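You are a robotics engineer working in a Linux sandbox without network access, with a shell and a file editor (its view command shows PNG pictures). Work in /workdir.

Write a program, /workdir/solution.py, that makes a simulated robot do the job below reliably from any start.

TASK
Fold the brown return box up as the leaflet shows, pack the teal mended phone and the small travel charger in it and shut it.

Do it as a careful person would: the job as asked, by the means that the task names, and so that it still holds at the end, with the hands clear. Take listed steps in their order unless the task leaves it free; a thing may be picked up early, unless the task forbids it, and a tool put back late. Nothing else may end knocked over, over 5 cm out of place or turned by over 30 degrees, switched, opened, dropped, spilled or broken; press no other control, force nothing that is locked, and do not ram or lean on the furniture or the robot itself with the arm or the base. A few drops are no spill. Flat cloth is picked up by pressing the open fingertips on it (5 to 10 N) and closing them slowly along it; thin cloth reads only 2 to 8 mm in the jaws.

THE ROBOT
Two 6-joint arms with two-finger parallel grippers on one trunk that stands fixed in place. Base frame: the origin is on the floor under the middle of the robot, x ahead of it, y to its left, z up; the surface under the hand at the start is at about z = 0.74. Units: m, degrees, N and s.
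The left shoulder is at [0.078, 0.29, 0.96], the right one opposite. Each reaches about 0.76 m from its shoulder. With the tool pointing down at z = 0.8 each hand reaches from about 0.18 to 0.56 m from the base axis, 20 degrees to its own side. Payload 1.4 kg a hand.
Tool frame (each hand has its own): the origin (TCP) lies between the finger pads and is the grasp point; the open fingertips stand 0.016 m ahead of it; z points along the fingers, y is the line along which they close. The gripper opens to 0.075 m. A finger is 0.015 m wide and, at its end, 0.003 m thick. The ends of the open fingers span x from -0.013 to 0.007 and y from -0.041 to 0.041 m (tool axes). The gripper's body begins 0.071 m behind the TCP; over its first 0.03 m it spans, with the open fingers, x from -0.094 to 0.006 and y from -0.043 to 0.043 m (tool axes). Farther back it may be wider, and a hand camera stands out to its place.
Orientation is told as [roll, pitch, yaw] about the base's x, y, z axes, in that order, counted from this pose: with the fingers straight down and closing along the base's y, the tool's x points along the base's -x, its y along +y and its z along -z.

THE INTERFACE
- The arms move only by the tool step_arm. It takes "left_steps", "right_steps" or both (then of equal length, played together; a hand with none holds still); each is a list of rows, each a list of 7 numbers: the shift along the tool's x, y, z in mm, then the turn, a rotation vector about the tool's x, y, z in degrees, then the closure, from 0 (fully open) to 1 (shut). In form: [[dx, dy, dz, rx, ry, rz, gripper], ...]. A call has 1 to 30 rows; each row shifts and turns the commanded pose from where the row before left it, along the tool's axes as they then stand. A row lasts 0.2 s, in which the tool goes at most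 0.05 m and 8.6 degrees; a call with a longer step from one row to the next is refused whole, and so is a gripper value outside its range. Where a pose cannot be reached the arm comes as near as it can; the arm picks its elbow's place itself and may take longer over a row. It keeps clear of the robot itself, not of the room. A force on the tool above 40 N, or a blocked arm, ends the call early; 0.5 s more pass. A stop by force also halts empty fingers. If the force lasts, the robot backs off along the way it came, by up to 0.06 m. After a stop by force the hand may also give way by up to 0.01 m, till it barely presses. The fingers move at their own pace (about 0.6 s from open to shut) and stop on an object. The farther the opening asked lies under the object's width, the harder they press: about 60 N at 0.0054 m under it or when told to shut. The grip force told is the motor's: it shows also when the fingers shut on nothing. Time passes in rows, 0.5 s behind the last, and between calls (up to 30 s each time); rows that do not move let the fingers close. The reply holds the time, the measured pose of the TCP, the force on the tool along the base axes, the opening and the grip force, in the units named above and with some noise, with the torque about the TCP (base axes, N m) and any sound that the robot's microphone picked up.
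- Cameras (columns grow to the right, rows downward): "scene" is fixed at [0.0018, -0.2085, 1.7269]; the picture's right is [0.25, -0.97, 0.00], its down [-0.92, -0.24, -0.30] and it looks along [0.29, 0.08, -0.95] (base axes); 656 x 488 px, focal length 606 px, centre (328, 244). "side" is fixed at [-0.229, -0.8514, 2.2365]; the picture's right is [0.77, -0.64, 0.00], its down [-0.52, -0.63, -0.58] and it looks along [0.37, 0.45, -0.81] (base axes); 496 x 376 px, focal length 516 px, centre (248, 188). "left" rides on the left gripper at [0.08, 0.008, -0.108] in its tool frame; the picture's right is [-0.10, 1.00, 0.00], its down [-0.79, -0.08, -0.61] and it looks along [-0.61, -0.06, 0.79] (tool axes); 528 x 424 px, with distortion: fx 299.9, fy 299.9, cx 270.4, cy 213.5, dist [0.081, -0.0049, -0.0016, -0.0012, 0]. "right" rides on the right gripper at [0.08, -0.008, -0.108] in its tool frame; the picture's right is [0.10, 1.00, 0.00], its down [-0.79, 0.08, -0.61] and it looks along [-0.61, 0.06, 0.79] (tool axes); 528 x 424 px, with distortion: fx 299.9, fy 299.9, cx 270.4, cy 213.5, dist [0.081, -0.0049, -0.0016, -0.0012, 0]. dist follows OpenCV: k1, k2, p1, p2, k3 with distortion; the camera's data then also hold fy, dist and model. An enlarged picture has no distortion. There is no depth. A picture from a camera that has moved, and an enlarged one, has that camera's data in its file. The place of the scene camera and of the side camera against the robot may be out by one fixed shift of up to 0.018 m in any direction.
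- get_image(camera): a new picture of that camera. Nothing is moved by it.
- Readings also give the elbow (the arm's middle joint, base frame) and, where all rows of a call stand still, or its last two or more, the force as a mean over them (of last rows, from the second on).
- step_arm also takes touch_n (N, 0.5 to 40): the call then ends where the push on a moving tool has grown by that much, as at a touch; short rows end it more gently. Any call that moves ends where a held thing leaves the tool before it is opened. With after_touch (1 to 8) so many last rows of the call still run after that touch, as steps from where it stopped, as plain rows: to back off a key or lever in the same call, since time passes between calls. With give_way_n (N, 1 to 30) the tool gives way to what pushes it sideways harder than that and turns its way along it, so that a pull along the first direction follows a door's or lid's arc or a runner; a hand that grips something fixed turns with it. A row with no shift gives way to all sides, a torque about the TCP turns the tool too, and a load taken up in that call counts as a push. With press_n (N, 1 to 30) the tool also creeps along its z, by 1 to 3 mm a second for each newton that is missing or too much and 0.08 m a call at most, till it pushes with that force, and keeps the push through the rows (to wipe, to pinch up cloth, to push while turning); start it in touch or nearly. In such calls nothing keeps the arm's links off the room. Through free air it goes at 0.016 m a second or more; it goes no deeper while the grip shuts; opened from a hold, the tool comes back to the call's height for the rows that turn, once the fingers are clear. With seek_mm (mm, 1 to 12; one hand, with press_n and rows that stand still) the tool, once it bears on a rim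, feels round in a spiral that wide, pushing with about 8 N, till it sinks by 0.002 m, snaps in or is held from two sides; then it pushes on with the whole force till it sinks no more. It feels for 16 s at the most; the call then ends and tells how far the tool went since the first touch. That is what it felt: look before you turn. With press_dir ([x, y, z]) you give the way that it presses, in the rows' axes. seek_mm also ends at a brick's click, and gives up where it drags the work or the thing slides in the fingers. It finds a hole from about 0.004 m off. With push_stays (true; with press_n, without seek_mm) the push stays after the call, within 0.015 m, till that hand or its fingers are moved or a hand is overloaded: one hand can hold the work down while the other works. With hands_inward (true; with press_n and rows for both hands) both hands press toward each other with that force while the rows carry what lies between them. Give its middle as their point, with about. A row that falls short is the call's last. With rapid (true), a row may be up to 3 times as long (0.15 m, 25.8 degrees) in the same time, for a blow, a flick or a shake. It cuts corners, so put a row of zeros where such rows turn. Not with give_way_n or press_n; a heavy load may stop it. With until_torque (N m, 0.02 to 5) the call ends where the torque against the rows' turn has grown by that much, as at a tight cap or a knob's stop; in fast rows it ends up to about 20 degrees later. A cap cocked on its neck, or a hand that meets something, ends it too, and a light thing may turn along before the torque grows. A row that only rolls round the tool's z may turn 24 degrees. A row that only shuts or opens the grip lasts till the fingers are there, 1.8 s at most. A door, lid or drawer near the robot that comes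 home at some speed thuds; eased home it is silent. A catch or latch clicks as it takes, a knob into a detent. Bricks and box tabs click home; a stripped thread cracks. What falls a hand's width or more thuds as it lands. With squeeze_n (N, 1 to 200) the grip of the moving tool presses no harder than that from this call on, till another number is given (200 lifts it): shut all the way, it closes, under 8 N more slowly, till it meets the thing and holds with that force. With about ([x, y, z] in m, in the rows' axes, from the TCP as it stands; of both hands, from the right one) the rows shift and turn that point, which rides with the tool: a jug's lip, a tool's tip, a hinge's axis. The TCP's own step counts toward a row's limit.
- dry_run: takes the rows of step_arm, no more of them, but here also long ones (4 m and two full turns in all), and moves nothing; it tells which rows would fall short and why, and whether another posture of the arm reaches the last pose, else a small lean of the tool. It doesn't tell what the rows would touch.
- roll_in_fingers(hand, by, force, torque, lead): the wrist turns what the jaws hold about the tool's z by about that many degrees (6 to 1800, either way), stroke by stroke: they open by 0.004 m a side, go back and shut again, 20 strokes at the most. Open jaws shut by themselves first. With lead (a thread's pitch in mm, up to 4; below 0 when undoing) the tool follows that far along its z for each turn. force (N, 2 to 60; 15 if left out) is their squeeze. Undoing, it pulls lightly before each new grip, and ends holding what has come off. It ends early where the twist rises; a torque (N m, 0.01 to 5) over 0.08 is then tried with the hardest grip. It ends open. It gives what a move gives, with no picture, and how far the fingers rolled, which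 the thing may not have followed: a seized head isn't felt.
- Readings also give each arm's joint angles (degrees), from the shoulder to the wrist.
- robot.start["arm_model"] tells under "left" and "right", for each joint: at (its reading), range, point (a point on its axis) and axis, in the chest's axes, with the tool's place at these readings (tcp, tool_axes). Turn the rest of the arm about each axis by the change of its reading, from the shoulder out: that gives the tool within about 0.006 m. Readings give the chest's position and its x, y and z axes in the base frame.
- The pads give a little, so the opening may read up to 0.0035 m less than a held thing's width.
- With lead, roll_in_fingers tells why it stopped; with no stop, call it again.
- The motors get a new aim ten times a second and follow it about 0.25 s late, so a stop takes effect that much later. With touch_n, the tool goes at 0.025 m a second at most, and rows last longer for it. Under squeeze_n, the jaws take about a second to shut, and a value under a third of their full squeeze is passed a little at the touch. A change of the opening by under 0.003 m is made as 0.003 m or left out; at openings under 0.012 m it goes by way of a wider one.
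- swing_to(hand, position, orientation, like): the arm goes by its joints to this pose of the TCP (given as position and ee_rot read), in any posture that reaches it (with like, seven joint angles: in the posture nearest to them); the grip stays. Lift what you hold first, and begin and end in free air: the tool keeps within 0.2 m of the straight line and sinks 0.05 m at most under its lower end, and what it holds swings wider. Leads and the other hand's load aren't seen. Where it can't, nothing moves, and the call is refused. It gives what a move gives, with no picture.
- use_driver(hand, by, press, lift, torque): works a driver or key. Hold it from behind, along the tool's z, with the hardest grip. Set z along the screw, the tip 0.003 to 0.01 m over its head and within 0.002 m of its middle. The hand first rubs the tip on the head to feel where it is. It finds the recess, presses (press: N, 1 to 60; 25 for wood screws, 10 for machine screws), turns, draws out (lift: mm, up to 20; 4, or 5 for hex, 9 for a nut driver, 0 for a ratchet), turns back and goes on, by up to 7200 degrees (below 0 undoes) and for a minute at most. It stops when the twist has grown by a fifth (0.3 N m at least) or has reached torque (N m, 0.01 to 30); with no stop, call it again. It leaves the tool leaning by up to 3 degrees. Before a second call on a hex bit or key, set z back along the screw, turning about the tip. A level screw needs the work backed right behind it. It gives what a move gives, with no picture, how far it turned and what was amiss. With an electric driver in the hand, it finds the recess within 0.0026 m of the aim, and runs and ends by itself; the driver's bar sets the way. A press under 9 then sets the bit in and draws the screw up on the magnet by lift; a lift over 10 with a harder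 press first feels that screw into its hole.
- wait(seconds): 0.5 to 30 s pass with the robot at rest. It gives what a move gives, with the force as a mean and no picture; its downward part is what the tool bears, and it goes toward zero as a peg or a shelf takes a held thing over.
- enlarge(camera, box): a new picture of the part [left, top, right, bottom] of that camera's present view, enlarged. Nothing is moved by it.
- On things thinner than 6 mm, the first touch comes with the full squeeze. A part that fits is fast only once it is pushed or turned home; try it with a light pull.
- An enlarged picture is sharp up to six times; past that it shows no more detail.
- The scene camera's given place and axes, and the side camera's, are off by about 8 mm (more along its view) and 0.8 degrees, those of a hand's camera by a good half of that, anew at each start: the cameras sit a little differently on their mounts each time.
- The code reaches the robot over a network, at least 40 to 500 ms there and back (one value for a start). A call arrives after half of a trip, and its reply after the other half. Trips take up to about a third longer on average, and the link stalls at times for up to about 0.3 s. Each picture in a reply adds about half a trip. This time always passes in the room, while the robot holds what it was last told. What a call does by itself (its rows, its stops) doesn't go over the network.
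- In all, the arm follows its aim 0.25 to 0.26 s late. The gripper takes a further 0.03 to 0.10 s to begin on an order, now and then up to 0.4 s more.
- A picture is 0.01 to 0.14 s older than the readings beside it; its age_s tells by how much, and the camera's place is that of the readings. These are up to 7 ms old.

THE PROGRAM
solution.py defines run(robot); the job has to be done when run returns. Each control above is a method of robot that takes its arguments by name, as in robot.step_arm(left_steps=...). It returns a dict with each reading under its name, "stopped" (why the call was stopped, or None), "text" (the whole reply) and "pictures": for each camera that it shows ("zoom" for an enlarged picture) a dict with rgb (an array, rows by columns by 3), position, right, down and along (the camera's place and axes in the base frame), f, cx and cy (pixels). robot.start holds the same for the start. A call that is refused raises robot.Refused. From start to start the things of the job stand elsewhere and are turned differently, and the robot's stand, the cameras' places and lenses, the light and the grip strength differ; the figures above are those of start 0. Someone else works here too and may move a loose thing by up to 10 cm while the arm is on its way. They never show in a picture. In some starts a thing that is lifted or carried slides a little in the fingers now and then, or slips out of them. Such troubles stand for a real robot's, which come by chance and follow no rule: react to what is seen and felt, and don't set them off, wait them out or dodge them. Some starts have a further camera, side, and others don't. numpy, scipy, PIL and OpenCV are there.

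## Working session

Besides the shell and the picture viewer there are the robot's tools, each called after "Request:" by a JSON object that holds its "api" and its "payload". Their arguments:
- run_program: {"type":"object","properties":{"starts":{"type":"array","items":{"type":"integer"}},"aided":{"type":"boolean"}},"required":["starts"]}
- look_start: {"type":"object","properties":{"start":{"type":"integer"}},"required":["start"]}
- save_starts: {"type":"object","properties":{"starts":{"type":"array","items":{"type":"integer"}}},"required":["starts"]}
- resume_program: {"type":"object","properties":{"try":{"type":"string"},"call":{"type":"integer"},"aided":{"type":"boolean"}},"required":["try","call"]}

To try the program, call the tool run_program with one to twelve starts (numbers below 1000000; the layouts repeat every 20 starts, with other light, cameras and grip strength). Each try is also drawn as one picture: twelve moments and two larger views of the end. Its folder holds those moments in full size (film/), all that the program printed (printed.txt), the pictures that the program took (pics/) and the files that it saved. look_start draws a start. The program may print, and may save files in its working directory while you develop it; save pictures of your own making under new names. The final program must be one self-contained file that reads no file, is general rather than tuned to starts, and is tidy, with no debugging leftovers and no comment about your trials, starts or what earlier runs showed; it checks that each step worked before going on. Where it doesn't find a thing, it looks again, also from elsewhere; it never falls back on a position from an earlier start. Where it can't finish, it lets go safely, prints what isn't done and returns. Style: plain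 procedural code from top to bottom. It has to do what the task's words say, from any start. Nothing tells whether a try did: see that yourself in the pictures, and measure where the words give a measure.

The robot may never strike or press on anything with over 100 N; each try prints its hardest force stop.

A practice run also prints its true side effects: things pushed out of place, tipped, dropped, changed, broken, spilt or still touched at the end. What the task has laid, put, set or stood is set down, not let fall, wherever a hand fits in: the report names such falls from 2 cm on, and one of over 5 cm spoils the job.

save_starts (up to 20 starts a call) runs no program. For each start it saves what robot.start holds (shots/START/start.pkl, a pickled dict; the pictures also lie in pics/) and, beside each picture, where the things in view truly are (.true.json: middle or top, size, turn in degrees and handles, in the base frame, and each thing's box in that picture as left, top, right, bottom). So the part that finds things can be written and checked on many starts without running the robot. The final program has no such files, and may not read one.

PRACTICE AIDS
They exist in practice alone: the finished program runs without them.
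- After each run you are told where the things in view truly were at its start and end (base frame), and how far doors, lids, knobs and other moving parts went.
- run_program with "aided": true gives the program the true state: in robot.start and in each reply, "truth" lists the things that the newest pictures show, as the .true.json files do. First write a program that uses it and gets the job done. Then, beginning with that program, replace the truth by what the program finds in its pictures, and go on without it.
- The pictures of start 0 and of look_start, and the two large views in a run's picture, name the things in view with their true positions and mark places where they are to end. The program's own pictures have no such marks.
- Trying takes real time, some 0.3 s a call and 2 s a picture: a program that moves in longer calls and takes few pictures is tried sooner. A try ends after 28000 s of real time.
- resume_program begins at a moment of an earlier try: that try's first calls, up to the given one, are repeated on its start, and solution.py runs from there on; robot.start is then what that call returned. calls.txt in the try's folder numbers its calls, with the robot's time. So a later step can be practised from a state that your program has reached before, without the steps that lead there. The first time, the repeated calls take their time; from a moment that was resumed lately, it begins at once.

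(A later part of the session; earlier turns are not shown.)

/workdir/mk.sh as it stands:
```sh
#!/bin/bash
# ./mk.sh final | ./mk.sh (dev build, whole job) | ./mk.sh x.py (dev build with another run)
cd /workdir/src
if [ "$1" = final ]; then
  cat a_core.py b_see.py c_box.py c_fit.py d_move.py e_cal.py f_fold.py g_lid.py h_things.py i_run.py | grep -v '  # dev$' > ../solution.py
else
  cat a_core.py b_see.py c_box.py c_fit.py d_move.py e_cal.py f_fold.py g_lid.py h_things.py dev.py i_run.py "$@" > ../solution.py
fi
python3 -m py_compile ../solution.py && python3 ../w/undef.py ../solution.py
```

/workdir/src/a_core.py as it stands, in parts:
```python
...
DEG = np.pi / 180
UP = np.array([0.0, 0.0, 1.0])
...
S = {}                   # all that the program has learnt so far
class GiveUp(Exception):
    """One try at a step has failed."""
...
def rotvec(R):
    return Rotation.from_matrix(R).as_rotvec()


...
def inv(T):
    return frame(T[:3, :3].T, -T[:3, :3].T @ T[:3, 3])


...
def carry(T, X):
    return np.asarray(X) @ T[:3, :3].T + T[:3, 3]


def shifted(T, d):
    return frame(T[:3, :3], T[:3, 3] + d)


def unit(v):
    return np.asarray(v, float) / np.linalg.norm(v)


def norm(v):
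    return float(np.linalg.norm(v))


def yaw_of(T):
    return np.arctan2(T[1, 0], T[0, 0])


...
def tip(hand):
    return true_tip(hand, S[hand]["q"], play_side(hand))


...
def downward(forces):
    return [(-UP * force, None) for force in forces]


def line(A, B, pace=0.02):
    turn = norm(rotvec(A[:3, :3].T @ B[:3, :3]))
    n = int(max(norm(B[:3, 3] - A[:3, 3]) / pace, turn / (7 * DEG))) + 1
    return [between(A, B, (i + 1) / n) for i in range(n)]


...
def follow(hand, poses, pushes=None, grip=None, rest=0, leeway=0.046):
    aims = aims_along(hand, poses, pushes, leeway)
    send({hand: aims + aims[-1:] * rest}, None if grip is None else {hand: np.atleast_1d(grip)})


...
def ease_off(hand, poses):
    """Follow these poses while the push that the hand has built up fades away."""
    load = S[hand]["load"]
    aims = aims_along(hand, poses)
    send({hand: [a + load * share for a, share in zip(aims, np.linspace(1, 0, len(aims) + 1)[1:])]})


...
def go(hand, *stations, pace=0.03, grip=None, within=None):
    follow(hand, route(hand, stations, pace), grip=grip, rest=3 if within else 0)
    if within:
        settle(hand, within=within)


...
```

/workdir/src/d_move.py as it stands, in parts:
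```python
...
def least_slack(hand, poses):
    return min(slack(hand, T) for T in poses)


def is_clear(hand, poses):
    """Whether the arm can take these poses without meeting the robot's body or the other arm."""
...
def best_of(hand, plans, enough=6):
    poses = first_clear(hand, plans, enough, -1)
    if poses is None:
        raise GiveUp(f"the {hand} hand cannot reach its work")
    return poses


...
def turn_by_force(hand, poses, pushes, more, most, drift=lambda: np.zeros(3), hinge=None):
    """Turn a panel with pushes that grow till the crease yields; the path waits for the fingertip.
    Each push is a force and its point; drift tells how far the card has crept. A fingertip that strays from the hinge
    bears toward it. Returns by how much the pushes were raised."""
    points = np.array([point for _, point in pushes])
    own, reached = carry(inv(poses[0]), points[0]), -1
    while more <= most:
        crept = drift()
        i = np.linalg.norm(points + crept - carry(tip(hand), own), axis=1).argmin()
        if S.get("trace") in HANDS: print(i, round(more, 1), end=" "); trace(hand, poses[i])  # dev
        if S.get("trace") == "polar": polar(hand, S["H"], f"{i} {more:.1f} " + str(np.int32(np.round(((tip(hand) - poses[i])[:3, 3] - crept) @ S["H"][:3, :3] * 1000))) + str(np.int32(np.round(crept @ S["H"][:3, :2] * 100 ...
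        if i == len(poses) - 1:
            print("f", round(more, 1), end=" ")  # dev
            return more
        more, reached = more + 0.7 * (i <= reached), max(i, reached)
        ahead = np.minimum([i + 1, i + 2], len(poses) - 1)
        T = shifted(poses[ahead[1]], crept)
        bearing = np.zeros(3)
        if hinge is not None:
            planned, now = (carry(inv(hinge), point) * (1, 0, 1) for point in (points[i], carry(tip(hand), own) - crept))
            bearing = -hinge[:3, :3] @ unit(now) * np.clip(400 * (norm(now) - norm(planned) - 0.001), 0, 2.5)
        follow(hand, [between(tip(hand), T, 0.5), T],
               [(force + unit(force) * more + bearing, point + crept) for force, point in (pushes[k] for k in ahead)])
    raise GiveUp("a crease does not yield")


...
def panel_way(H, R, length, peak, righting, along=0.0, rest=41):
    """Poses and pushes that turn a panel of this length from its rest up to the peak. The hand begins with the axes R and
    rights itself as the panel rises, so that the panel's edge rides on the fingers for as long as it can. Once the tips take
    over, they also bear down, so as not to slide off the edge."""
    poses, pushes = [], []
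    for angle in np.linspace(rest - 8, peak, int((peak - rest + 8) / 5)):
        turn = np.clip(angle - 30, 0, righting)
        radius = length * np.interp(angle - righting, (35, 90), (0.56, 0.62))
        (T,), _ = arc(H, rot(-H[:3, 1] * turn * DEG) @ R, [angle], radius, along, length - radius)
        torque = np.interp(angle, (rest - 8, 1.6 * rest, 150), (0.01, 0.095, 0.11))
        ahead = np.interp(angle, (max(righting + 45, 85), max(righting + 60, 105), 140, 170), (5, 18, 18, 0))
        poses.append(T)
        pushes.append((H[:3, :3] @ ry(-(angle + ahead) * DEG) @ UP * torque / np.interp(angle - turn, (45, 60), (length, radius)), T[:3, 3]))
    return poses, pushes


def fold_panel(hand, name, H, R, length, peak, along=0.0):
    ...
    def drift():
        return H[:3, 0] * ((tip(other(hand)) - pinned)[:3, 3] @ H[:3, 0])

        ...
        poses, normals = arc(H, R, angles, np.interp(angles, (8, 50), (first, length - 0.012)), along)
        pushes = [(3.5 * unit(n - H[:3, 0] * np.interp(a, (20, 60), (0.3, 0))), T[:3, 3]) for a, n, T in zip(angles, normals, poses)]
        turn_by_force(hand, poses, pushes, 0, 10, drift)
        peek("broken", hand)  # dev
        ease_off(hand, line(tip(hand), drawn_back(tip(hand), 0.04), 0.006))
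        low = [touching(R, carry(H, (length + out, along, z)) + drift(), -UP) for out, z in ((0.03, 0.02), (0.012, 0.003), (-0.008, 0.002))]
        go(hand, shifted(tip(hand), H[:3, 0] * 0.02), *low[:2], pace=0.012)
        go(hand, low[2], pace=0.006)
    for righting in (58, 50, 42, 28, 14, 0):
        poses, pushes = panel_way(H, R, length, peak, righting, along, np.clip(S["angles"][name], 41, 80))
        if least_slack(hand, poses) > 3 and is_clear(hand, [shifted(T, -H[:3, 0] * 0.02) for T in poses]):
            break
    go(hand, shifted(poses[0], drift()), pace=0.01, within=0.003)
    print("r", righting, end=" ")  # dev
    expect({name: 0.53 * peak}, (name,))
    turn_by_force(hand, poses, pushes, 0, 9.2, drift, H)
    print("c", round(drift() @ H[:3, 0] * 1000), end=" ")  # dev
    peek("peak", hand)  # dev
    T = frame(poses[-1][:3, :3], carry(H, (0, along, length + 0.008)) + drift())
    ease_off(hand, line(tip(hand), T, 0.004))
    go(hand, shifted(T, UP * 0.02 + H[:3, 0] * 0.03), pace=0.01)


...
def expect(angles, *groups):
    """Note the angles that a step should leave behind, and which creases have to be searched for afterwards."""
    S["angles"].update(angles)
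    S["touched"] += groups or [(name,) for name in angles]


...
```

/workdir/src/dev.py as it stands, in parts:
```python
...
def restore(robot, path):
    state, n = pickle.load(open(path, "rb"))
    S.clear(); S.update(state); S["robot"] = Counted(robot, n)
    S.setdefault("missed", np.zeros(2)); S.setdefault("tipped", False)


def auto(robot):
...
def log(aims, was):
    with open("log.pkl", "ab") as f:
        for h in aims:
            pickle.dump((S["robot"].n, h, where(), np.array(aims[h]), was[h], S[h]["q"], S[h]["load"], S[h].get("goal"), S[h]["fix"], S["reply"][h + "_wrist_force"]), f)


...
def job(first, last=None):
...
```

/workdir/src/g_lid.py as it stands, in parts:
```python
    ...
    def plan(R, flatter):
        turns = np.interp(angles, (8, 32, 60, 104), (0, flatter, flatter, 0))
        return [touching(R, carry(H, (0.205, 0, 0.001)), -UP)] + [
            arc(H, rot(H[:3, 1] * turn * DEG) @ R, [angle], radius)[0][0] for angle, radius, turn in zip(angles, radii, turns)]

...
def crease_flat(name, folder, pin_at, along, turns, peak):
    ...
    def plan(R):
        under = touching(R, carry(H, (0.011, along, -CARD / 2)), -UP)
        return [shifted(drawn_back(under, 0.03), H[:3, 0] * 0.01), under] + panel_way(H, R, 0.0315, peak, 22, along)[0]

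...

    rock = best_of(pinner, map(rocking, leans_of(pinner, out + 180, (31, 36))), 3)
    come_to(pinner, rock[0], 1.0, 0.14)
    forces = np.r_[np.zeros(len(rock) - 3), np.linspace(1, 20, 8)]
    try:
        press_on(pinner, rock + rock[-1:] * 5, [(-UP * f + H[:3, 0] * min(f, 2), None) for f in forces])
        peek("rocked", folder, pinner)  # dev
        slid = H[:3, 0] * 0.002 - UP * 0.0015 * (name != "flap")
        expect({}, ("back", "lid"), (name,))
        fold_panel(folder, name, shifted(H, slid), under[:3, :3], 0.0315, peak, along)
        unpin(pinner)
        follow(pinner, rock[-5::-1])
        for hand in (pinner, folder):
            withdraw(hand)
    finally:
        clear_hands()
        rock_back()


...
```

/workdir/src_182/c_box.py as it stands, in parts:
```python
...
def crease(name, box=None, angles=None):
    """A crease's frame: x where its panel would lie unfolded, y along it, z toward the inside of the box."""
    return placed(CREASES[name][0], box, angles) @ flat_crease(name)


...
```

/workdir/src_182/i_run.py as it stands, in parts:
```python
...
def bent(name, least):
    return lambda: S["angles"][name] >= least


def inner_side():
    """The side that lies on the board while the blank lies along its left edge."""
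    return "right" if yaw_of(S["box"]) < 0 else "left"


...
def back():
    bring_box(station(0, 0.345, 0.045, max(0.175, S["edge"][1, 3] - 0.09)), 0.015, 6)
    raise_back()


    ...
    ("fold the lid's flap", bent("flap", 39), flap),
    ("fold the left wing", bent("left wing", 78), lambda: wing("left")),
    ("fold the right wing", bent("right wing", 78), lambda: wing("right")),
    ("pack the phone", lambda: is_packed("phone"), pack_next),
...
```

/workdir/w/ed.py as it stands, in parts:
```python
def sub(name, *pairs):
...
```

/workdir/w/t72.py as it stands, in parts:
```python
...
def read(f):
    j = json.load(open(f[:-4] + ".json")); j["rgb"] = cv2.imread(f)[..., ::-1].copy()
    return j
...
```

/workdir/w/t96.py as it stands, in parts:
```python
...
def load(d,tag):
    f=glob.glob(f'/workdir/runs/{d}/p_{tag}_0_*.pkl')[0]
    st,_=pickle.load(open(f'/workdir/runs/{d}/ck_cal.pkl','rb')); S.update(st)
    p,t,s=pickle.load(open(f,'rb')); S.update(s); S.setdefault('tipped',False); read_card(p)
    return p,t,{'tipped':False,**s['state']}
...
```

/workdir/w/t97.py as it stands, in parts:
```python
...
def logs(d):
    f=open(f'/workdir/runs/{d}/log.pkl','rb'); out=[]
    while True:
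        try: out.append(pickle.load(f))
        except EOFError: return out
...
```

```bash
cd /workdir; sed -n 222,292p src/a_core.py; sed -n 385,419p src/a_core.py; sed -n 60,198p src/h_things.py; python3 - <<'EOF'
import pickle,numpy as np
np.set_printoptions(suppress=True,precision=0,linewidth=200)
f=open('/workdir/runs/184_start1040/log.pkl','rb')
while True:
    try: n,h,w,aims,was,q,load,goal,fix,F=pickle.load(f)
    except EOFError: break
    if 775<n<800 or 268<n<280: print(n,h,w,len(aims),np.degrees(q),np.degrees(aims[-1]-q),goal[:3,3]*1000,F)
EOF
```

```text
def note(reply):
    S["reply"] = reply
    S["clicks"] += "".join(re.findall(r"heard:.*", reply["text"])).count("click")
    for hand in HANDS:
        S[hand]["q"] = inverse(hand, read_pose(reply, hand))
        S[hand]["width"] = reply[hand + "_width"]


def swing(hand, T):
    """A free move to an absolute pose, after which the arm's aim is known exactly."""
    q = joints_for(hand, T)
    pose = forward(hand, q)
    angles = Rotation.from_matrix(pose[:3, :3] @ POINT_DOWN).as_euler("xyz", degrees=True)
    note(S["robot"].swing_to(hand=hand, position=pose[:3, 3].tolist(), orientation=angles.tolist()))
    S[hand].update(aim=q, goal=T, astray=False, load=np.zeros(6))


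def rows_between(hand, a, b, parts, grip):
    poses = [forward(hand, q) for q in np.linspace(a, b, parts + 1)]
    steps = [inv(A) @ B for A, B in zip(poses, poses[1:])]
    return [[*(D[:3, 3] * 1000).tolist(), *(rotvec(D[:3, :3]) / DEG).tolist(), float(grip)] for D in steps]


def short_rows(text):
    """The numbers of the rows that a reply names as out of reach."""
    return [int(n) for rows in re.findall(r"(?:fall short|as far as the arm can): row ([\d, ]+)", text) for n in rows.split(",")]


def send(aims, grips=None, **options):
    """Play lists of joint aims, one row each, or more where a row would be too long.
    Any stop ends the try, except where card slides out from between fingers that are not shut."""
    count = max(len(a) for a in aims.values())
    done = 0
    while done < count:
        rows, owner = {hand: [] for hand in aims}, []
        for i in range(done, count):
            ends = {hand: np.clip(a[min(i, len(a) - 1)], LOWEST - DEG, HIGHEST + DEG) for hand, a in aims.items()}
            steps = [inv(forward(hand, S[hand]["aim"])) @ forward(hand, q) for hand, q in ends.items()]
            parts = int(max(max(norm(D[:3, 3]) / 0.045, norm(rotvec(D[:3, :3])) / (7.8 * DEG)) for D in steps)) + 1
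            if owner and len(owner) + parts > 30:
                break
            for hand, q in ends.items():
                if grips and hand in grips:
                    S[hand]["grip"] = grips[hand][min(i, len(grips[hand]) - 1)]
                rows[hand] += rows_between(hand, S[hand]["aim"], q, parts, S[hand]["grip"])
                S[hand]["aim"] = q
            owner += [i] * parts
        was = {h: S[h]["q"] for h in HANDS}  # dev
        reply = S["robot"].step_arm(**{hand + "_steps": r for hand, r in rows.items()}, **options)
        note(reply)
        log(aims, was)  # dev
        done = owner[-1] + 1
        if reply["stopped"]:
            print("STOP", where(), reply["stopped"][11:70])  # dev
            others = {hand: [S[hand]["aim"]] * 3 for hand in HANDS if hand not in aims and S[hand]["load"].any()}
            for hand in HANDS:
                S[hand].update(aim=S[hand]["q"], astray=True)
            if "left the tool" not in reply["stopped"] or any(S[hand]["grip"] == 1 and f"({hand}" in reply["stopped"] for hand in aims):
                for hand in HANDS:
                    S[hand]["load"] = np.zeros(6)
                raise GiveUp(reply["stopped"])
            if others:
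                send(others)
            done = owner[min(int(re.search(r"row (\d+)", reply["stopped"])[1]), len(owner)) - 1]
        elif short_rows(reply["text"]):
            print("SHORT", where(), [l[:5] + re.sub("the arm would|short by| degrees", "", l[58:]) for l in reply["text"].splitlines() if "reach" in l])  # dev
            for hand in aims:
                S[hand].update(aim=S[hand]["q"] + S[hand]["load"], astray=True)
            if max(map(float, re.findall(r"short by ([\d.]+) m", reply["text"])), default=1) > 0.012:
            peek("blocked", hand); print("off", where(), (tip(hand) - T)[:3, 3] * 1000, arm["q"] / DEG, (arm["aim"] - arm["q"]) / DEG, (joints_for(hand, T) - arm["q"]) / DEG, allowed)  # dev
            raise GiveUp(f"something is in the way of the {hand} hand")
        error = joints_in_range(hand, T) + BACKLASH * play_side(hand) - arm["q"]
        lead = (arm["aim"] - arm["q"] - arm["load"]) * np.sign(error)
        lead = np.sign(error) * np.maximum(lead, 0.75 * friction(hand, arm["q"]))
        off = np.abs(error) > np.array([0.06, 0.07, 0.08, 0.15, 0.15, 0.5]) * DEG
        rest = 0.5 * (arm["aim"] - arm["q"] - arm["load"])
        send({hand: [arm["q"] + arm["load"] + np.where(off, lead + error, rest)]})
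    return norm(tip(hand)[:3, 3] - T[:3, 3]) < within


def go(hand, *stations, pace=0.03, grip=None, within=None):
    follow(hand, route(hand, stations, pace), grip=grip, rest=3 if within else 0)
    if within:
        settle(hand, within=within)


def closure(width):
    return float(np.clip(1 - width / 0.075, 0, 1))


def set_grip(hand, closure, rows=3, **options):
    send({hand: [S[hand]["aim"]] * rows}, {hand: [closure]}, **options)


def begin(robot):
    S.clear()
    S.update(robot=robot, clicks=0, scene_fix=np.zeros(6), calibrated=False, tipped=False, missed=np.zeros(2))
    S.update(spells=[], scene_views=[], errors=np.zeros(42), angles=dict.fromkeys(CREASES, 0.0), touched=[], caught=set())
    for hand in HANDS:
        S[hand] = dict(fix=FIX_GUESS.copy(), grip=0.0, load=np.zeros(6), astray=True, views=[], apexes=[])
    note(robot.start)
    for hand in HANDS:
        S[hand]["aim"] = S[hand]["q"]
        S[hand]["mount"] = inv(read_pose(robot.start, hand) @ TIP) @ camera_frame(robot.start["pictures"][hand])
        travel("right", overlooking("right", np.array([x, y, BOARD_Z])), grip=0.0)
        pose = find_thing(name, [look("right")])
        if pose is not None:
            withdraw("right")
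            return pose
    raise GiveUp(f"the {name} is not to be seen")


def locate_things():
    for name in SIZES:
        S[name] = locate(name, S.get(name))


def berth(name):
    return S["box"] @ frame(p=(0, BERTHS[name], CARD / 2))


def is_packed(name):
    """Whether the thing lies in the box, clear of where the lid's wings and flap come down."""
    u, v, _ = carry(inv(S["box"]) @ S[name], corners((-500, 500), (-500, 500), (0,)) * SIZES[name]).T
    return np.abs(u).max() < 0.072 and v.min() > -0.053 and v.max() < 0.06


def carrying_plans(name):
    """Ways to take a thing across its width and set it in its berth: over it, on it, before the box, over the berth, in it."""
    for tilt in (0, 12, -10, 24, 33):
        for ends in ((0, 0), (180, 0), (0, 180), (180, 180)):
            hold = frame(leaning(0, tilt, 0), (0, 0, BITES[name] + 0.005 * abs(np.sin(tilt * DEG))))
            take, put = (T @ frame(rz(end * DEG)) @ hold for T, end in zip((S[name], berth(name)), ends))
            before = shifted(put, S["box"][:3, 1] * (-0.075 - SIZES[name][1] / 2 - BERTHS[name]))
            yield [shifted(take, UP * 0.075), take, shifted(before, UP * 0.04), shifted(put, UP * 0.052), put]


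def free_spot(name):
    """The nearest place on the board that is well within the right hand's reach, off the box's way, the box and the other thing."""
    others = [S[thing][:2, 3] for thing in SIZES if thing != name and thing in S]
    box = cv2.convexHull(np.float32(slab_corners(panel_moves(box_state()))[..., :2].reshape(-1, 2)))
    spots = itertools.product(np.linspace(max(0.3, S["near"] + 0.05), 0.45, 6), np.linspace(-0.14, max(-0.26, S["edge"][1, 3] - 0.52), 5))

    def crowding(p):
        return max(0, SIZES[name][0] / 2 + 0.01 + cv2.pointPolygonTest(box, p, True)) + sum(max(0, 0.12 - norm(p - q)) for q in others)

    return min(map(np.array, spots), key=lambda p: norm(p - S[name][:2, 3]) + 9 * crowding(p))


def shifting_plans(name):
    """Holds, askew if need be, on a thing that lies in the way or out of reach: over it, on it, and on a free spot."""
    shift = np.r_[free_spot(name) - S[name][:2, 3], 0]
    holds = itertools.product((0, 16, -16), (0, 3.5, -3.5, 7, -7, 11, -11), (0, 15, -12, 30, -22, 42), (0, 180))
    for twist, roll, tilt, end in sorted(holds, key=lambda hold: np.abs(hold) @ (1, 3, 0.8, 0)):
        height = (0.002 + 0.033 * abs(np.sin(roll * DEG)) if roll else BITES[name]) + 0.005 * abs(np.sin(tilt * DEG))
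        hold = S[name] @ frame(rz((end + twist) * DEG) @ rx(roll * DEG) @ leaning(0, tilt, 0), (0, 0, height))
        yield [shifted(hold, UP * 0.06), hold, shifted(hold, shift)]


def topple_phone():
    """The phone stands on its edge between the fingers: push it over, toward the middle of the board."""
    T = tip("right")
    way = T[:3, 1] * np.sign(T[:2, 1] @ (free_spot("phone") - T[:2, 3]))
    set_grip("right", 0.0, squeeze_n=200)
    go("right", above(T, 0.038), shifted(above(T, 0.038), way * 0.055), pace=0.008)


def take(name, plans):
    """Close in on a thing until the hand camera shows it where it is expected, and grip it; returns the rest of the way."""
    width = SIZES[name][1]
    height = 0.06
    for _ in range(6):
        hold = best_of("right", plans(name), 8)[1]
        over = shifted(hold, UP * height + hold[:3, 0] * height * SIZES[name][0] * 4)
        come_to("right", over, closure(width + 0.028), 0.1 * (height > 0.05), height / 15)
        last, picture = S[name], look("right")
        keep(f"{S['robot'].n}_{name}", picture)  # dev
        seen = find_thing(name, [picture], last)
        if seen is None and norm(last[:2, 3] - S["missed"]) > 0.025:
            S["missed"] = last[:2, 3]
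            raise GiveUp(f"the {name} is not where it was")
        S[name] = last if seen is None else seen
        moved = norm((S[name] - last)[:2, 3])
        if moved > 0.006: print(name, height, (S[name] - last)[:3, 3] * 1000, round(S["dbg"][0][0], 2))  # dev
        if height < 0.05 and moved < 0.004:
            break
        height = 0.06 if moved > 0.02 else 0.03
    plan = best_of("right", plans(name), 8)
    go("right", plan[1], pace=0.01, within=0.002)
    peek("taking", "right")  # dev
    if (tip("right") - plan[1])[2, 3] > 0.005:
        raise GiveUp(f"a finger has come down on the {name}")
    if abs(plan[1][2, 1]) > 0.03:       # askew, the lower finger has to stay on the board, or the other rides over the thing
        follow("right", [shifted(plan[1], -UP * z) for z in (0.001, 0.002, 0.003)], downward((1, 2, 3)), rest=1)
    set_grip("right", 1.0, rows=6, squeeze_n=35)
    peek("taken", "right")  # dev
    if not 0.6 * width < S["right"]["width"] < width + (0.004 if plans is carrying_plans else 0.012):
        if name == "phone" and 0.012 < S["right"]["width"] < 0.02:
            topple_phone()
        raise GiveUp(f"the {name} is not in the fingers")
    return plan[2:]


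def set_down(T):
    follow("right", [shifted(T, UP * z) for z in (0.003, 0.001, 0, 0)], downward((0, 1, 2, 2)), rest=2)
    peek("down", "right")  # dev
    set_grip("right", closure(S["right"]["width"] + 0.006), squeeze_n=200)
    go("right", drawn_back(tip("right"), 0.05), pace=0.01)
    withdraw("right")


def shift_thing(name):
    end, = take(name, shifting_plans)
    go("right", shifted(tip("right"), UP * 0.04), shifted(end, UP * 0.04), pace=0.015, within=0.003)
    go("right", shifted(end, UP * 0.005), pace=0.01)
    set_down(end)
    S[name] = locate(name, end)


def pack(name):
    for _ in range(3):
        if first_clear("right", carrying_plans(name), 8, 2) is None:
            shift_thing(name)
        else:
            break
    before, over, put = take(name, carrying_plans)
    taken = tip("right")
    try:
        if (np.abs(inv(S["box"]) @ S[name])[:2, 3] > (0.1, 0.08)).any():
            go("right", shifted(taken, UP * 0.043), pace=0.012)
            travel("right", before)
        go("right", above(tip("right"), over[2, 3] - BOARD_Z), pace=0.012, within=0.002)
        peek("held", "right")  # dev
        travel("right", over)
        settle("right", within=0.0015)
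        go("right", shifted(put, UP * 0.005), pace=0.01, within=0.0015)
    except GiveUp as trouble:
        if "left the tool" not in str(trouble):
            come_to("right", shifted(taken, UP * 0.005), None, 0.07)
            set_down(taken)
        raise
    set_down(put)
    S[name] = locate(name, put)
270 left fold_ear:1594/fold_ears 1 [-49.  10. 127.  18.   9.  43.] [ 0. -1. -1.  1. -0. -0.] [293.  55. 821.] [0.7, -0.4, -0.7]
271 left fold_ear:1594/fold_ears 15 [-27.  70.  27.  79.  24.  63.] [ 0.  2. -2.  2.  1.  1.] [498.  42. 821.] [-3.7, 2.3, -0.6]
272 left fold_ear:1594/fold_ears 6 [-27.  73.  36.  71.  24.  63.] [-0. -1.  2. -4.  1.  0.] [498.  42. 760.] [1.0, -0.9, 1.4]
273 left ease_off:373/clear_han 2 [-27.  73.  36.  71.  24.  63.] [-0. -0.  0. -0. -0. -0.] [484.  49. 749.] [0.3, 0.1, 1.5]
274 left set_grip:407/clear_han 3 [-27.  73.  36.  74.  25.  63.] [ 0.  0. -0. -3. -1.  0.] [484.  49. 749.] [-0.4, -0.6, 2.9]
275 left clear_han:1235/until 7 [-24.  69.  27.  79.  24.  66.] [ 0. -1.  1.  5. -0.  1.] [491.  72. 824.] [1.1, -1.1, -0.1]
276 left clear_han:1235/until 3 [-24.  66.  25.  77.  25.  66.] [-0.  3. -5.  8. -0.  0.] [514.  61. 866.] [-2.6, 0.8, -1.4]
277 right ease_off:373/clear_han 2 [ 24.  48. 108.  -2. -44.  36.] [-0.  0. -0.  0. -0.  0.] [372.   6. 748.] [-0.5, -0.8, 0.9]
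278 right set_grip:407/clear_han 3 [ 25.  48. 109.  -2. -44.  36.] [-0.  0. -0.  0. -0.  0.] [372.   6. 748.] [-0.6, 0.5, 1.0]
279 right clear_han:1235/until 7 [ 17.  38. 112.  12. -46.  26.] [-1. -1.  0.  1. -2. -1.] [373. -50. 797.] [1.8, 1.1, -0.9]
778 right take:2147/pack 1 [-38.  -2. 107.  75.  -0. -37.] [-0. -0.  0.  0. -0.  0.] [ 220. -460.  959.] [0.0, -0.2, -0.4]
779 right take:2147/pack 21 [ 18.  41.  76.  69.  10. 108.] [-0.  1. -1. -0.  1.  2.] [ 466. -159.  846.] [-2.4, -1.2, 0.1]
780 right take:2147/pack 5 [ 17.  44.  80.  62.  11. 109.] [-0.  1.  1. -1.  0.  1.] [ 466. -159.  805.] [0.1, 1.2, 1.3]
781 right take:2147/pack 1 [ 18.  43.  80.  61.  11. 109.] [ 0. -1. -1. -0.  0.  0.] [ 466. -159.  805.] [0.3, -0.7, -1.0]
782 right take:2147/pack 1 [ 18.  43.  80.  61.  11. 109.] [ 0. -1. -1. -0.  0.  0.] [ 466. -159.  805.] [0.9, 0.4, -0.9]
785 right take:2147/pack 1 [ 18.  43.  80.  61.  10. 109.] [ 0. -1. -0. -0.  0. -0.] [ 464. -160.  803.] [1.4, 0.1, 0.0]
786 right take:2147/pack 27 [ 14.  42.  90.  46. -12. -74.] [-0. -2.  0. -1. -1. -2.] [ 464. -198.  778.] [3.7, 1.8, -1.3]
787 right take:2147/pack 4 [ 14.  42.  89.  46. -13. -75.] [-0. -1. -1. -0. -0. -1.] [ 464. -198.  778.] [0.9, 0.4, -1.1]
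788 right take:2147/pack 1 [ 14.  42.  89.  47. -12. -75.] [-0. -2. -0.  0.  0. -0.] [ 464. -198.  778.] [0.3, 1.0, -1.6]
791 right take:2161/pack 29 [  14.   47.   85.   61.   -1. -116.] [ -1.  -2.   4. -12.  13. 220.] [ 465. -187.  751.] [-1.9, -0.1, 0.0]
794 right set_grip:407/clear_han 3 [  14.   47.   85.   61.   -1. -116.] [ 0. -1.  0. -1.  0.  0.] [ 452. -232.  767.] [-1.3, -0.6, 0.6]
795 right clear_han:1235/until 7 [  13.   46.   70.   78.   -1. -116.] [ 0. -4.  0.  0. -0. -1.] [ 468. -232.  840.] [0.2, 0.2, 0.1]
796 right clear_han:1235/until 3 [  12.   47.   63.   85.   -1. -116.] [ 0. -3.  1. -0. -0.  0.] [ 469. -239.  866.] [-0.8, -0.5, -0.9]
797 right withdraw:1103/clear_han 2 [  12.   42.   62.   87.   -0. -116.] [ 0. -4.  3. -1. -0. -0.] [ 472. -245.  906.] [3.2, 0.1, 1.3]
798 right withdraw:1104/clear_han 12 [-37.  -0. 105.  77.   2. -37.] [-1. -3.  3. -2. -1.  0.] [ 220. -460.  960.] [1.9, -1.1, 0.6]
```

```bash
cd /workdir; cat > w/t98.py <<'EOF'
exec(open('/workdir/w/t97.py').read().split("def show")[0])
import glob,re
for d in sorted(glob.glob('/workdir/runs/18[34]_*')+glob.glob('/workdir/runs/172_*')):
    d=d.split('/')[-1]; L=logs(d); out=d+' '
    lines=[m for m in re.findall(r"(\d+) (second|lid'sf|leftwi|rightw|\w[\w']{5}) (?:m\S+ )?\d+,",open(f'/workdir/runs/{d}/printed.txt').read())]
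    for (a,_),(b,what) in zip(lines,lines[1:]):
        if what not in ('second',"lid'sf",'leftwi','rightw'): continue
        a,b=int(a),int(b)
        try: st,_=pickle.load(open(f'/workdir/runs/{d}/ck_{a}.pkl','rb'))
        except FileNotFoundError: continue
        S.update(st)
        name={'second':'left side' if yaw_of(S['box'])<0 else 'right side',"lid'sf":'flap','leftwi':'left wing','rightw':'right wing'}[what]
        H=crease(name,angles={**S['angles'],'back':0,'lid':0})
        if 'side' not in name: H=shifted(H,H[:3,0]*0.002-UP*0.0015*(name!='flap'))
        r=[]
        for n,h,w,aims,was,q,load,goal,fix,F in L:
            if a<n<b and w.startswith('turn_by') and 'fold_pan' in w:
                S[h]['q']=q; S[h]['aim']=aims[-1]; S[h]['load']=load; S[h]['fix']=fix
                p=carry(inv(H),tip(h)[:3,3])*1000
                if 70<np.degrees(np.arctan2(p[2],p[0]))<135: r.append(np.hypot(p[0],p[2]))
        if r: out+=f"{what[:3]} {min(r):.0f}-{max(r):.0f}  "
    print(out)
EOF
python3 w/t98.py; grep -n "fold_panel\|panel_way" src/*.py
```

```text
172_start62 sec 20-25  lid 16-16  lef 4-17  rig 15-19  
172_start63 sec 23-26  lid 15-16  lid 14-17  lef 24-32  lef 14-18  rig 17-19  
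172_start65 sec 16-25  lid 16-17  lef 14-18  rig 16-18  
172_start66 sec 23-25  lid 17-17  lef 15-19  rig 16-18  
172_start67 sec 17-26  lid 15-16  lef 10-17  rig 15-19  
172_start68 sec 21-23  lid 16-16  lef 9-18  lef 4-16  lef 12-15  rig 14-16  
172_start69 sec 23-24  lid 17-17  lef 15-17  rig 16-18  
172_start70 sec 22-24  lid 17-17  lef 11-16  rig 16-19  
172_start71 sec 22-25  lid 15-16  lef 13-16  rig 16-17  
172_start73 sec 20-25  
172_start75 sec 22-26  lid 17-18  lef 14-19  rig 16-17  
172_start79 sec 20-23  lid 16-16  lef 13-16  rig 15-17  
183_start1008 sec 21-23  
183_start1031 sec 22-25  
183_start1032 sec 22-26  
183_start1033 sec 21-23  
183_start1034 sec 20-24  
183_start1035 sec 23-27  
183_start1036 sec 21-25  
183_start1037 sec 22-24  
183_start1038 sec 22-25  
183_start1039 sec 21-27  
183_start1058 sec 24-24  
183_start98 sec 20-26  
184_start1038 sec 22-25  lid 17-17  lef 13-19  rig 16-17  
184_start1040 sec 21-22  lid 16-17  lef 14-17  rig 14-16  
184_start1041 sec 24-25  lid 16-17  lef 15-17  rig 16-18  
184_start1042 sec 20-25  lid 15-16  lef 11-17  rig 17-20  
184_start1043 sec 23-25  lid 16-17  lef 14-17  rig 16-19  
184_start1044 sec 21-23  lid 17-18  lef 12-19  rig 17-18  
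184_start1045 sec 16-22  lid 16-17  lef 12-17  rig 17-18  
184_start1046 sec 22-27  lid 18-18  lef 12-17  rig 16-18  
184_start1047 sec 21-25  lid 14-15  lef 8-17  lef 8-17  lef 8-16  lef 12-16  rig 15-17  
184_start1048 sec 21-23  lid 15-17  lef 15-16  rig 16-17  
184_start1049 sec 22-24  lid 16-17  lef 14-19  rig 15-17  
184_start1058 sec 22-25  lid 17-18  lef 15-16  rig 15-17  
src/d_move.py:127:def panel_way(H, R, length, peak, righting, along=0.0, rest=41):
src/d_move.py:143:def fold_panel(hand, name, H, R, length, peak, along=0.0):
src/d_move.py:164:        poses, pushes = panel_way(H, R, length, peak, righting, along, np.clip(S["angles"][name], 41, 80))
src/f_fold.py:177:    way = best_of("left", (under_side(name, R, floor) + panel_way(H, R, 0.0395, 143, 58)[0] for R in leans), 12)
src/f_fold.py:182:    fold_panel("left", name, shifted(H, -H[:3, 0] * 0.001), way[0][:3, :3], 0.0395, 143)
src/g_lid.py:67:        return [shifted(drawn_back(under, 0.03), H[:3, 0] * 0.01), under] + panel_way(H, R, 0.0315, peak, 22, along)[0]
src/g_lid.py:85:        fold_panel(folder, name, shifted(H, slid), under[:3, :3], 0.0315, peak, along)
```

```bash
cd /workdir; cp -r src src_184; grep -n "turn_by_force" src/*.py | cut -c1-170; cat > w/e1.py <<'EOF'
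from ed import *
sub("d_move.py",
 ('''    Each push is a force and its point; drift tells how far the card has crept. A fingertip that strays from the hinge
    bears toward it. Returns by how much the pushes were raised."""''',
  '''    Each push is a force and its point; drift tells how far the card has crept. A fingertip that strays from its circle about
    the hinge bears back. Returns by how much the pushes were raised, or None if the fingertip has slid into the crease."""'''),
 ('''            bearing = -hinge[:3, :3] @ unit(now) * np.clip(400 * (norm(now) - norm(planned) - 0.001), 0, 2.5)
''','''            if norm(now) < norm(planned) / 2:
                print("SLID", i, end=" ")  # dev
                return None
            stray = norm(now) - norm(planned)
            bearing = -hinge[:3, :3] @ unit(now) * np.clip(400 * (stray - np.clip(stray, -0.002, 0.001)), -2.5, 2.5)
'''),
 ('''def panel_way(H, R, length, peak, righting, along=0.0, rest=41):''','''def panel_way(H, R, length, peak, righting, along=0.0, rest=41, bearing=18):'''),
 ('''    over, they also bear down, so as not to slide off the edge."""''','''    over, they also bear down by an angle, so as not to slide off the edge."""'''),
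 ('''(5, 18, 18, 0))''','''(bearing - 13, bearing, bearing, 0))'''),
 ('''    for righting in (58, 50, 42, 28, 14, 0):
        poses, pushes = panel_way(H, R, length, peak, righting, along, np.clip(S["angles"][name], 41, 80))
        if least_slack(hand, poses) > 3 and is_clear(hand, [shifted(T, -H[:3, 0] * 0.02) for T in poses]):
            break
    go(hand, shifted(poses[0], drift()), pace=0.01, within=0.003)
    print("r", righting, end=" ")  # dev
    expect({name: 0.53 * peak}, (name,))
    turn_by_force(hand, poses, pushes, 0, 9.2, drift, H)
''','''    rest = np.clip(S["angles"][name], 41, 80)
    for righting in (58, 50, 42, 28, 14, 0):
        poses, _ = panel_way(H, R, length, peak, righting, along, rest)
        if least_slack(hand, poses) > 3 and is_clear(hand, [shifted(T, -H[:3, 0] * 0.02) for T in poses]):
            break
    print("r", righting, end=" ")  # dev
    for bearing in (18, 6, -4):
        poses, pushes = panel_way(H, R, length, peak, righting, along, rest, bearing)
        go(hand, shifted(poses[0], drift()), pace=0.01, within=0.003)
        expect({name: 0.53 * peak}, (name,))
        more = turn_by_force(hand, poses, pushes, 0, 9.2, drift, H)
        if more is not None:
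            break
        ease_off(hand, line(tip(hand), shifted(poses[0], drift()), 0.006))
    else:
        raise GiveUp("the fingertips slide into the crease")
    if peak > 160:      # what is laid flat is also pressed home
        follow(hand, [shifted(poses[-1], drift())] * 2, downward(np.minimum(more, 6) + (8, 10)), rest=2)
'''),
 ('''    S["touched"] += groups or [(name,) for name in angles]''','''    S["touched"] += [group for group in groups or [(name,) for name in angles] if group not in S["touched"]]'''))
sub("g_lid.py",
 ('''        expect({}, ("back", "lid"), (name,))
''','''        expect({}, ("back", "lid"), (name,))
        S["folds"].append(name)
'''))
sub("a_core.py", ('''touched=[], caught=set())''','''touched=[], folds=[], caught=set())'''))
sub("dev.py", ('''S.setdefault("tipped", False)''','''S.setdefault("tipped", False); S.setdefault("folds", [])'''))
sub("i_run.py",
 ('''def inner_side():''','''def upright(name):
    """A wing that leans outward may land on the side wall; after two folds, a little lean has to do."""
    return lambda: S["angles"][name] >= (87 if S["folds"].count(name) < 2 else 80)


def inner_side():'''),
 ('''bent("left wing", 78)''','''upright("left wing")'''),('''bent("right wing", 78)''','''upright("right wing")'''))
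sub("h_things.py",
 ('''def take(name, plans):''','''def without_turning(plans):
    return (plan for plan in plans if norm(rotvec(plan[1][:3, :3].T @ tip("right")[:3, :3])) < 70 * DEG)


def take(name, plans):'''),
 ('''        hold = best_of("right", plans(name), 8)[1]
''','''        hold = best_of("right", plans(name) if height > 0.05 else without_turning(plans(name)), 8)[1]
'''),
 ('''    plan = best_of("right", plans(name), 8)
    go("right", plan[1]''','''    plan = best_of("right", without_turning(plans(name)), 8)
    go("right", plan[1]'''))
EOF
PYTHONPATH=w python3 w/e1.py
cat > src/x.py <<'EOF'


def run(robot):
    auto(robot)
    S["tofile"] = True
    S["peeks"] = ["blocked", "peak"]
    S["traces"] = {}
    job("left wing", "right wing")
    print("force refold")
    S["angles"]["right wing"] = 86
    job("right wing")
EOF
./mk.sh x.py; grep -n "np.minimum(more" solution.py; python3 -c "
import numpy as np; print(np.minimum(2.1,6)+(8,10), np.minimum(0,6)+(8,10))"; grep -n "S\[\"touched\"\]" src/[a-i]_*.py | cut -c1-160
```

```text
src/d_move.py:91:def turn_by_force(hand, poses, pushes, more, most, drift=lambda: np.zeros(3), hinge=None):
src/d_move.py:157:        turn_by_force(hand, poses, pushes, 0, 10, drift)
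src/d_move.py:170:    turn_by_force(hand, poses, pushes, 0, 9.2, drift, H)
src/f_fold.py:328:    return 2.4 + turn_by_force("right", poses, pushes, 1.1, 11.6)
src/f_fold.py:334:    turn_by_force("right", poses, pushes, force - 2.4, 15.6)
twice: {'run'} lines 2615 longest 239
1216:        follow(hand, [shifted(poses[-1], drift())] * 2, downward(np.minimum(more, 6) + (8, 10)), rest=2)
[10.1 12.1] [ 8 10]
src/d_move.py:225:    S["touched"] += [group for group in groups or [(name,) for name in angles] if group not in S["touched"]]
src/d_move.py:259:        states = [fit_state(pictures, shift_roughly(picture, guess, turns), S["touched"]) for guess in guesses]
src/d_move.py:265:            S["angles"], S["touched"] = {name: state[name] for name in CREASES}, []
src/d_move.py:270:            S["touched"] += [(name,) for name in CREASES if S["angles"][name] > 0 and name not in S["caught"] and (name,) not in S["touched"]]
src/f_fold.py:456:            S["caught"], S["touched"] = set(LOCKED), []
```

```bash
cd /workdir; cat > w/e1.py <<'EOF'
from ed import *
sub("d_move.py",
 ('''    S["touched"] += [group for group in groups or [(name,) for name in angles] if group not in S["touched"]]''','''    S["touched"] += groups or [(name,) for name in angles]'''))
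EOF
PYTHONPATH=w python3 w/e1.py; ./mk.sh x.py; sed -n 619p runs/184_start1047/calls.txt; head -3 runs/184_start1047/calls.txt; grep -n "^619 " runs/184_start1047/calls.txt
```

```text
twice: {'run'} lines 2615 longest 239
619 1016.5 s enlarge
1 1.0 s swing_to
2 2.2 s swing_to
3 2.4 s get_image
619:619 1016.5 s enlarge
```

Request:
{"api": "resume_program", "payload": {"try": "184_start1047", "call": 619, "aided": true}}

```text
start 1047: the program crashed; ended at 1557 s after 365 calls; force stops 0; side effects: none; picture: runs/185_start1047/film.png
truly, at the start (base frame, m): brown return box middle [0.507, 0.18, 0.747], turned 7.0 degrees; teal mended phone middle [0.541, -0.162, 0.754], turned 64.0 degrees; brown return box inside top [0.507, 0.182, 0.749], turned 7.0 degrees; small travel charger middle [0.411, -0.083, 0.757], turned 56.0 degrees; brown return box left lid wing middle [0.397, 0.327, 0.747], turned to 0.0 degrees (shut 90.0, open 0.0); brown return box lid flap middle [0.479, 0.407, 0.747], turned to -0.0 degrees (shut 90.0, open 0.0); brown return box left back ear middle [0.397, 0.247, 0.747], turned to 0.0 degrees (shut 90.0, open 0.0); brown return box lid middle [0.488, 0.336, 0.747], turned to -0.0 degrees (shut 90.0, open 0.0); brown return box back wall middle [0.497, 0.261, 0.747], turned to 0.0 degrees (shut 90.0, open 0.0); brown return box right lid wing middle [0.578, 0.35, 0.747], turned to 0.0 degrees (shut 90.0, open 0.0); brown return box left side middle [0.407, 0.167, 0.747], turned to -0.0 degrees (shut 90.0, open 0.0)
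truly, at the end (base frame, m): brown return box middle [0.414, 0.124, 0.747], turned -5.0 degrees; teal mended phone middle [0.416, 0.147, 0.757], turned -4.0 degrees; brown return box inside top [0.414, 0.125, 0.749], turned -5.0 degrees; small travel charger middle [0.421, 0.099, 0.76], turned -5.0 degrees; brown return box left back ear middle [0.359, 0.187, 0.767], turned to 89.7 degrees (shut 90.0, open 0.0); brown return box back wall middle [0.419, 0.186, 0.767], turned to 87.0 degrees (shut 90.0, open 0.0); brown return box left lid wing middle [0.339, 0.135, 0.771], turned to 97.0 degrees (shut 90.0, open 0.0); brown return box left side middle [0.332, 0.131, 0.767], turned to 89.7 degrees (shut 90.0, open 0.0); brown return box lid middle [0.414, 0.131, 0.785], turned to 94.4 degrees (shut 90.0, open 0.0); brown return box right back ear middle [0.477, 0.177, 0.766], turned to 90.0 degrees (shut 90.0, open 0.0)
truly, parts that move: brown return box left lid wing turns from 90 (shut) to 0 (open) degrees: 0 at the start, 0 to 172 on the way, 97 at the end; brown return box lid flap turns from 90 (shut) to 0 (open) degrees: -0 at the start, -0.4 to 116.7 on the way, 85.1 at the end; brown return box left back ear turns from 90 (shut) to 0 (open) degrees: 0 at the start, -1.7 to 167.7 on the way, 89.7 at the end; brown return box lid turns from 90 (shut) to 0 (open) degrees: -0 at the start, -0.6 to 94.4 on the way, 94.4 at the end; brown return box back wall turns from 90 (shut) to 0 (open) degrees: 0 at the start, -0.5 to 90.8 on the way, 87 at the end; brown return box right lid wing turns from 90 (shut) to 0 (open) degrees: 0 at the start, 0 to 172 on the way, 100.1 at the end; brown return box left side turns from 90 (shut) to 0 (open) degrees: -0 at the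 start, -0 to 135.2 on the way, 89.7 at the end; brown return box left front ear turns from 90 (shut) to 0 (open) degrees: -0 at the start, -1.7 to 153.8 on the way, 89.5 at the end
f 5.6 r 42 f 4.9 c 1 696 leftwi 557,145,92 flap 52(62!) Lwing 99
f 4.2 r 58 f 0.7 c 1 772 rightw 561,143,90 flap 52(62!) Rwing 95(98)
force refold
r 58 f 0.0 c 1 818 rightw 562,144,90 flap 52(62!) Rwing 97(101)
839 thebox 429,111,-6
888 thepho 428,111,-6
938 thecha 428,111,-6
z 0 Traceback (most recent call last):
  File "<frozen runpy>", line 203, in _run_module_as_main
  File "<frozen runpy>", line 88, in _run_code
  File "solution.py", line 2615, in run
    job("right wing")
    ~~~^^^^^^^^^^^^^^
  File "solution.py", line 2461, in job
    until(what, done, step)
    ~~~~~^^^^^^^^^^^^^^^^^^
  File "solution.py", line 1319, in until
    observe(before)
    ~~~~~~~^^^^^^^^
  File "solution.py", line 1294, in observe
    report(pictures, state, match, seen)  # dev
    ~~~~~~^^^^^^^^^^^^^^^^^^^^^^^^^^^^^^
  File "solution.py", line 2380, in report
    line += f" {abbr(k)} {state[k]:.0f}" + (f"({now[k]:.0f}{'!' * off})" if k in now else "")
                                                            ~~~~^~~~~
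TypeError: can't multiply sequence by non-int of type 'numpy.bool'
```

```bash
cd /workdir; cat runs/185_start1047/trace.txt | grep peak | cut -c1-200; cat > w/e1.py <<'EOF'
from ed import *
sub("d_move.py",
 ('''downward(np.minimum(more, 6) + (8, 10)), rest=2)''','''downward(np.minimum(more, 6) + (9, 10)))'''))
sub("dev.py", ("""{'!' * off}""","""{'!' * bool(off)}"""))
EOF
PYTHONPATH=w python3 w/e1.py; ./mk.sh final; grep -c "# dev" solution.py; grep -n "print(\|open(\|pickle" solution.py; cp solution.py w/final_186.py; cp -r src src_186
```

```text
peak r[-68 158  -2] w0 F[-2 -3 15]  | bk 38, LfrE 90, Lwing 172, Lside 89, flap 62, Rside 91, top 80 
peak l[ 63 157   1] w0 F[2 0 6]  | bk 39, Lwing 98, Lside 89, flap 62, RfrE 90, Rwing 172, Rside 91, top 80 
peak l[ 63 159   1] w0 F[-1  1  8]  | bk 39, Lwing 98, Lside 88, flap 62, RfrE 90, Rwing 172, Rside 91, top 80 
unused: []
twice: set() lines 2313 longest 149
0
1297:            print(f"Could not {what} this time: {trouble}")
2310:        print("The box is folded, packed and shut.")
2313:        print(f"Stopped: {trouble}. Not done: {', '.join(what for what, _, _ in steps)}.")
```

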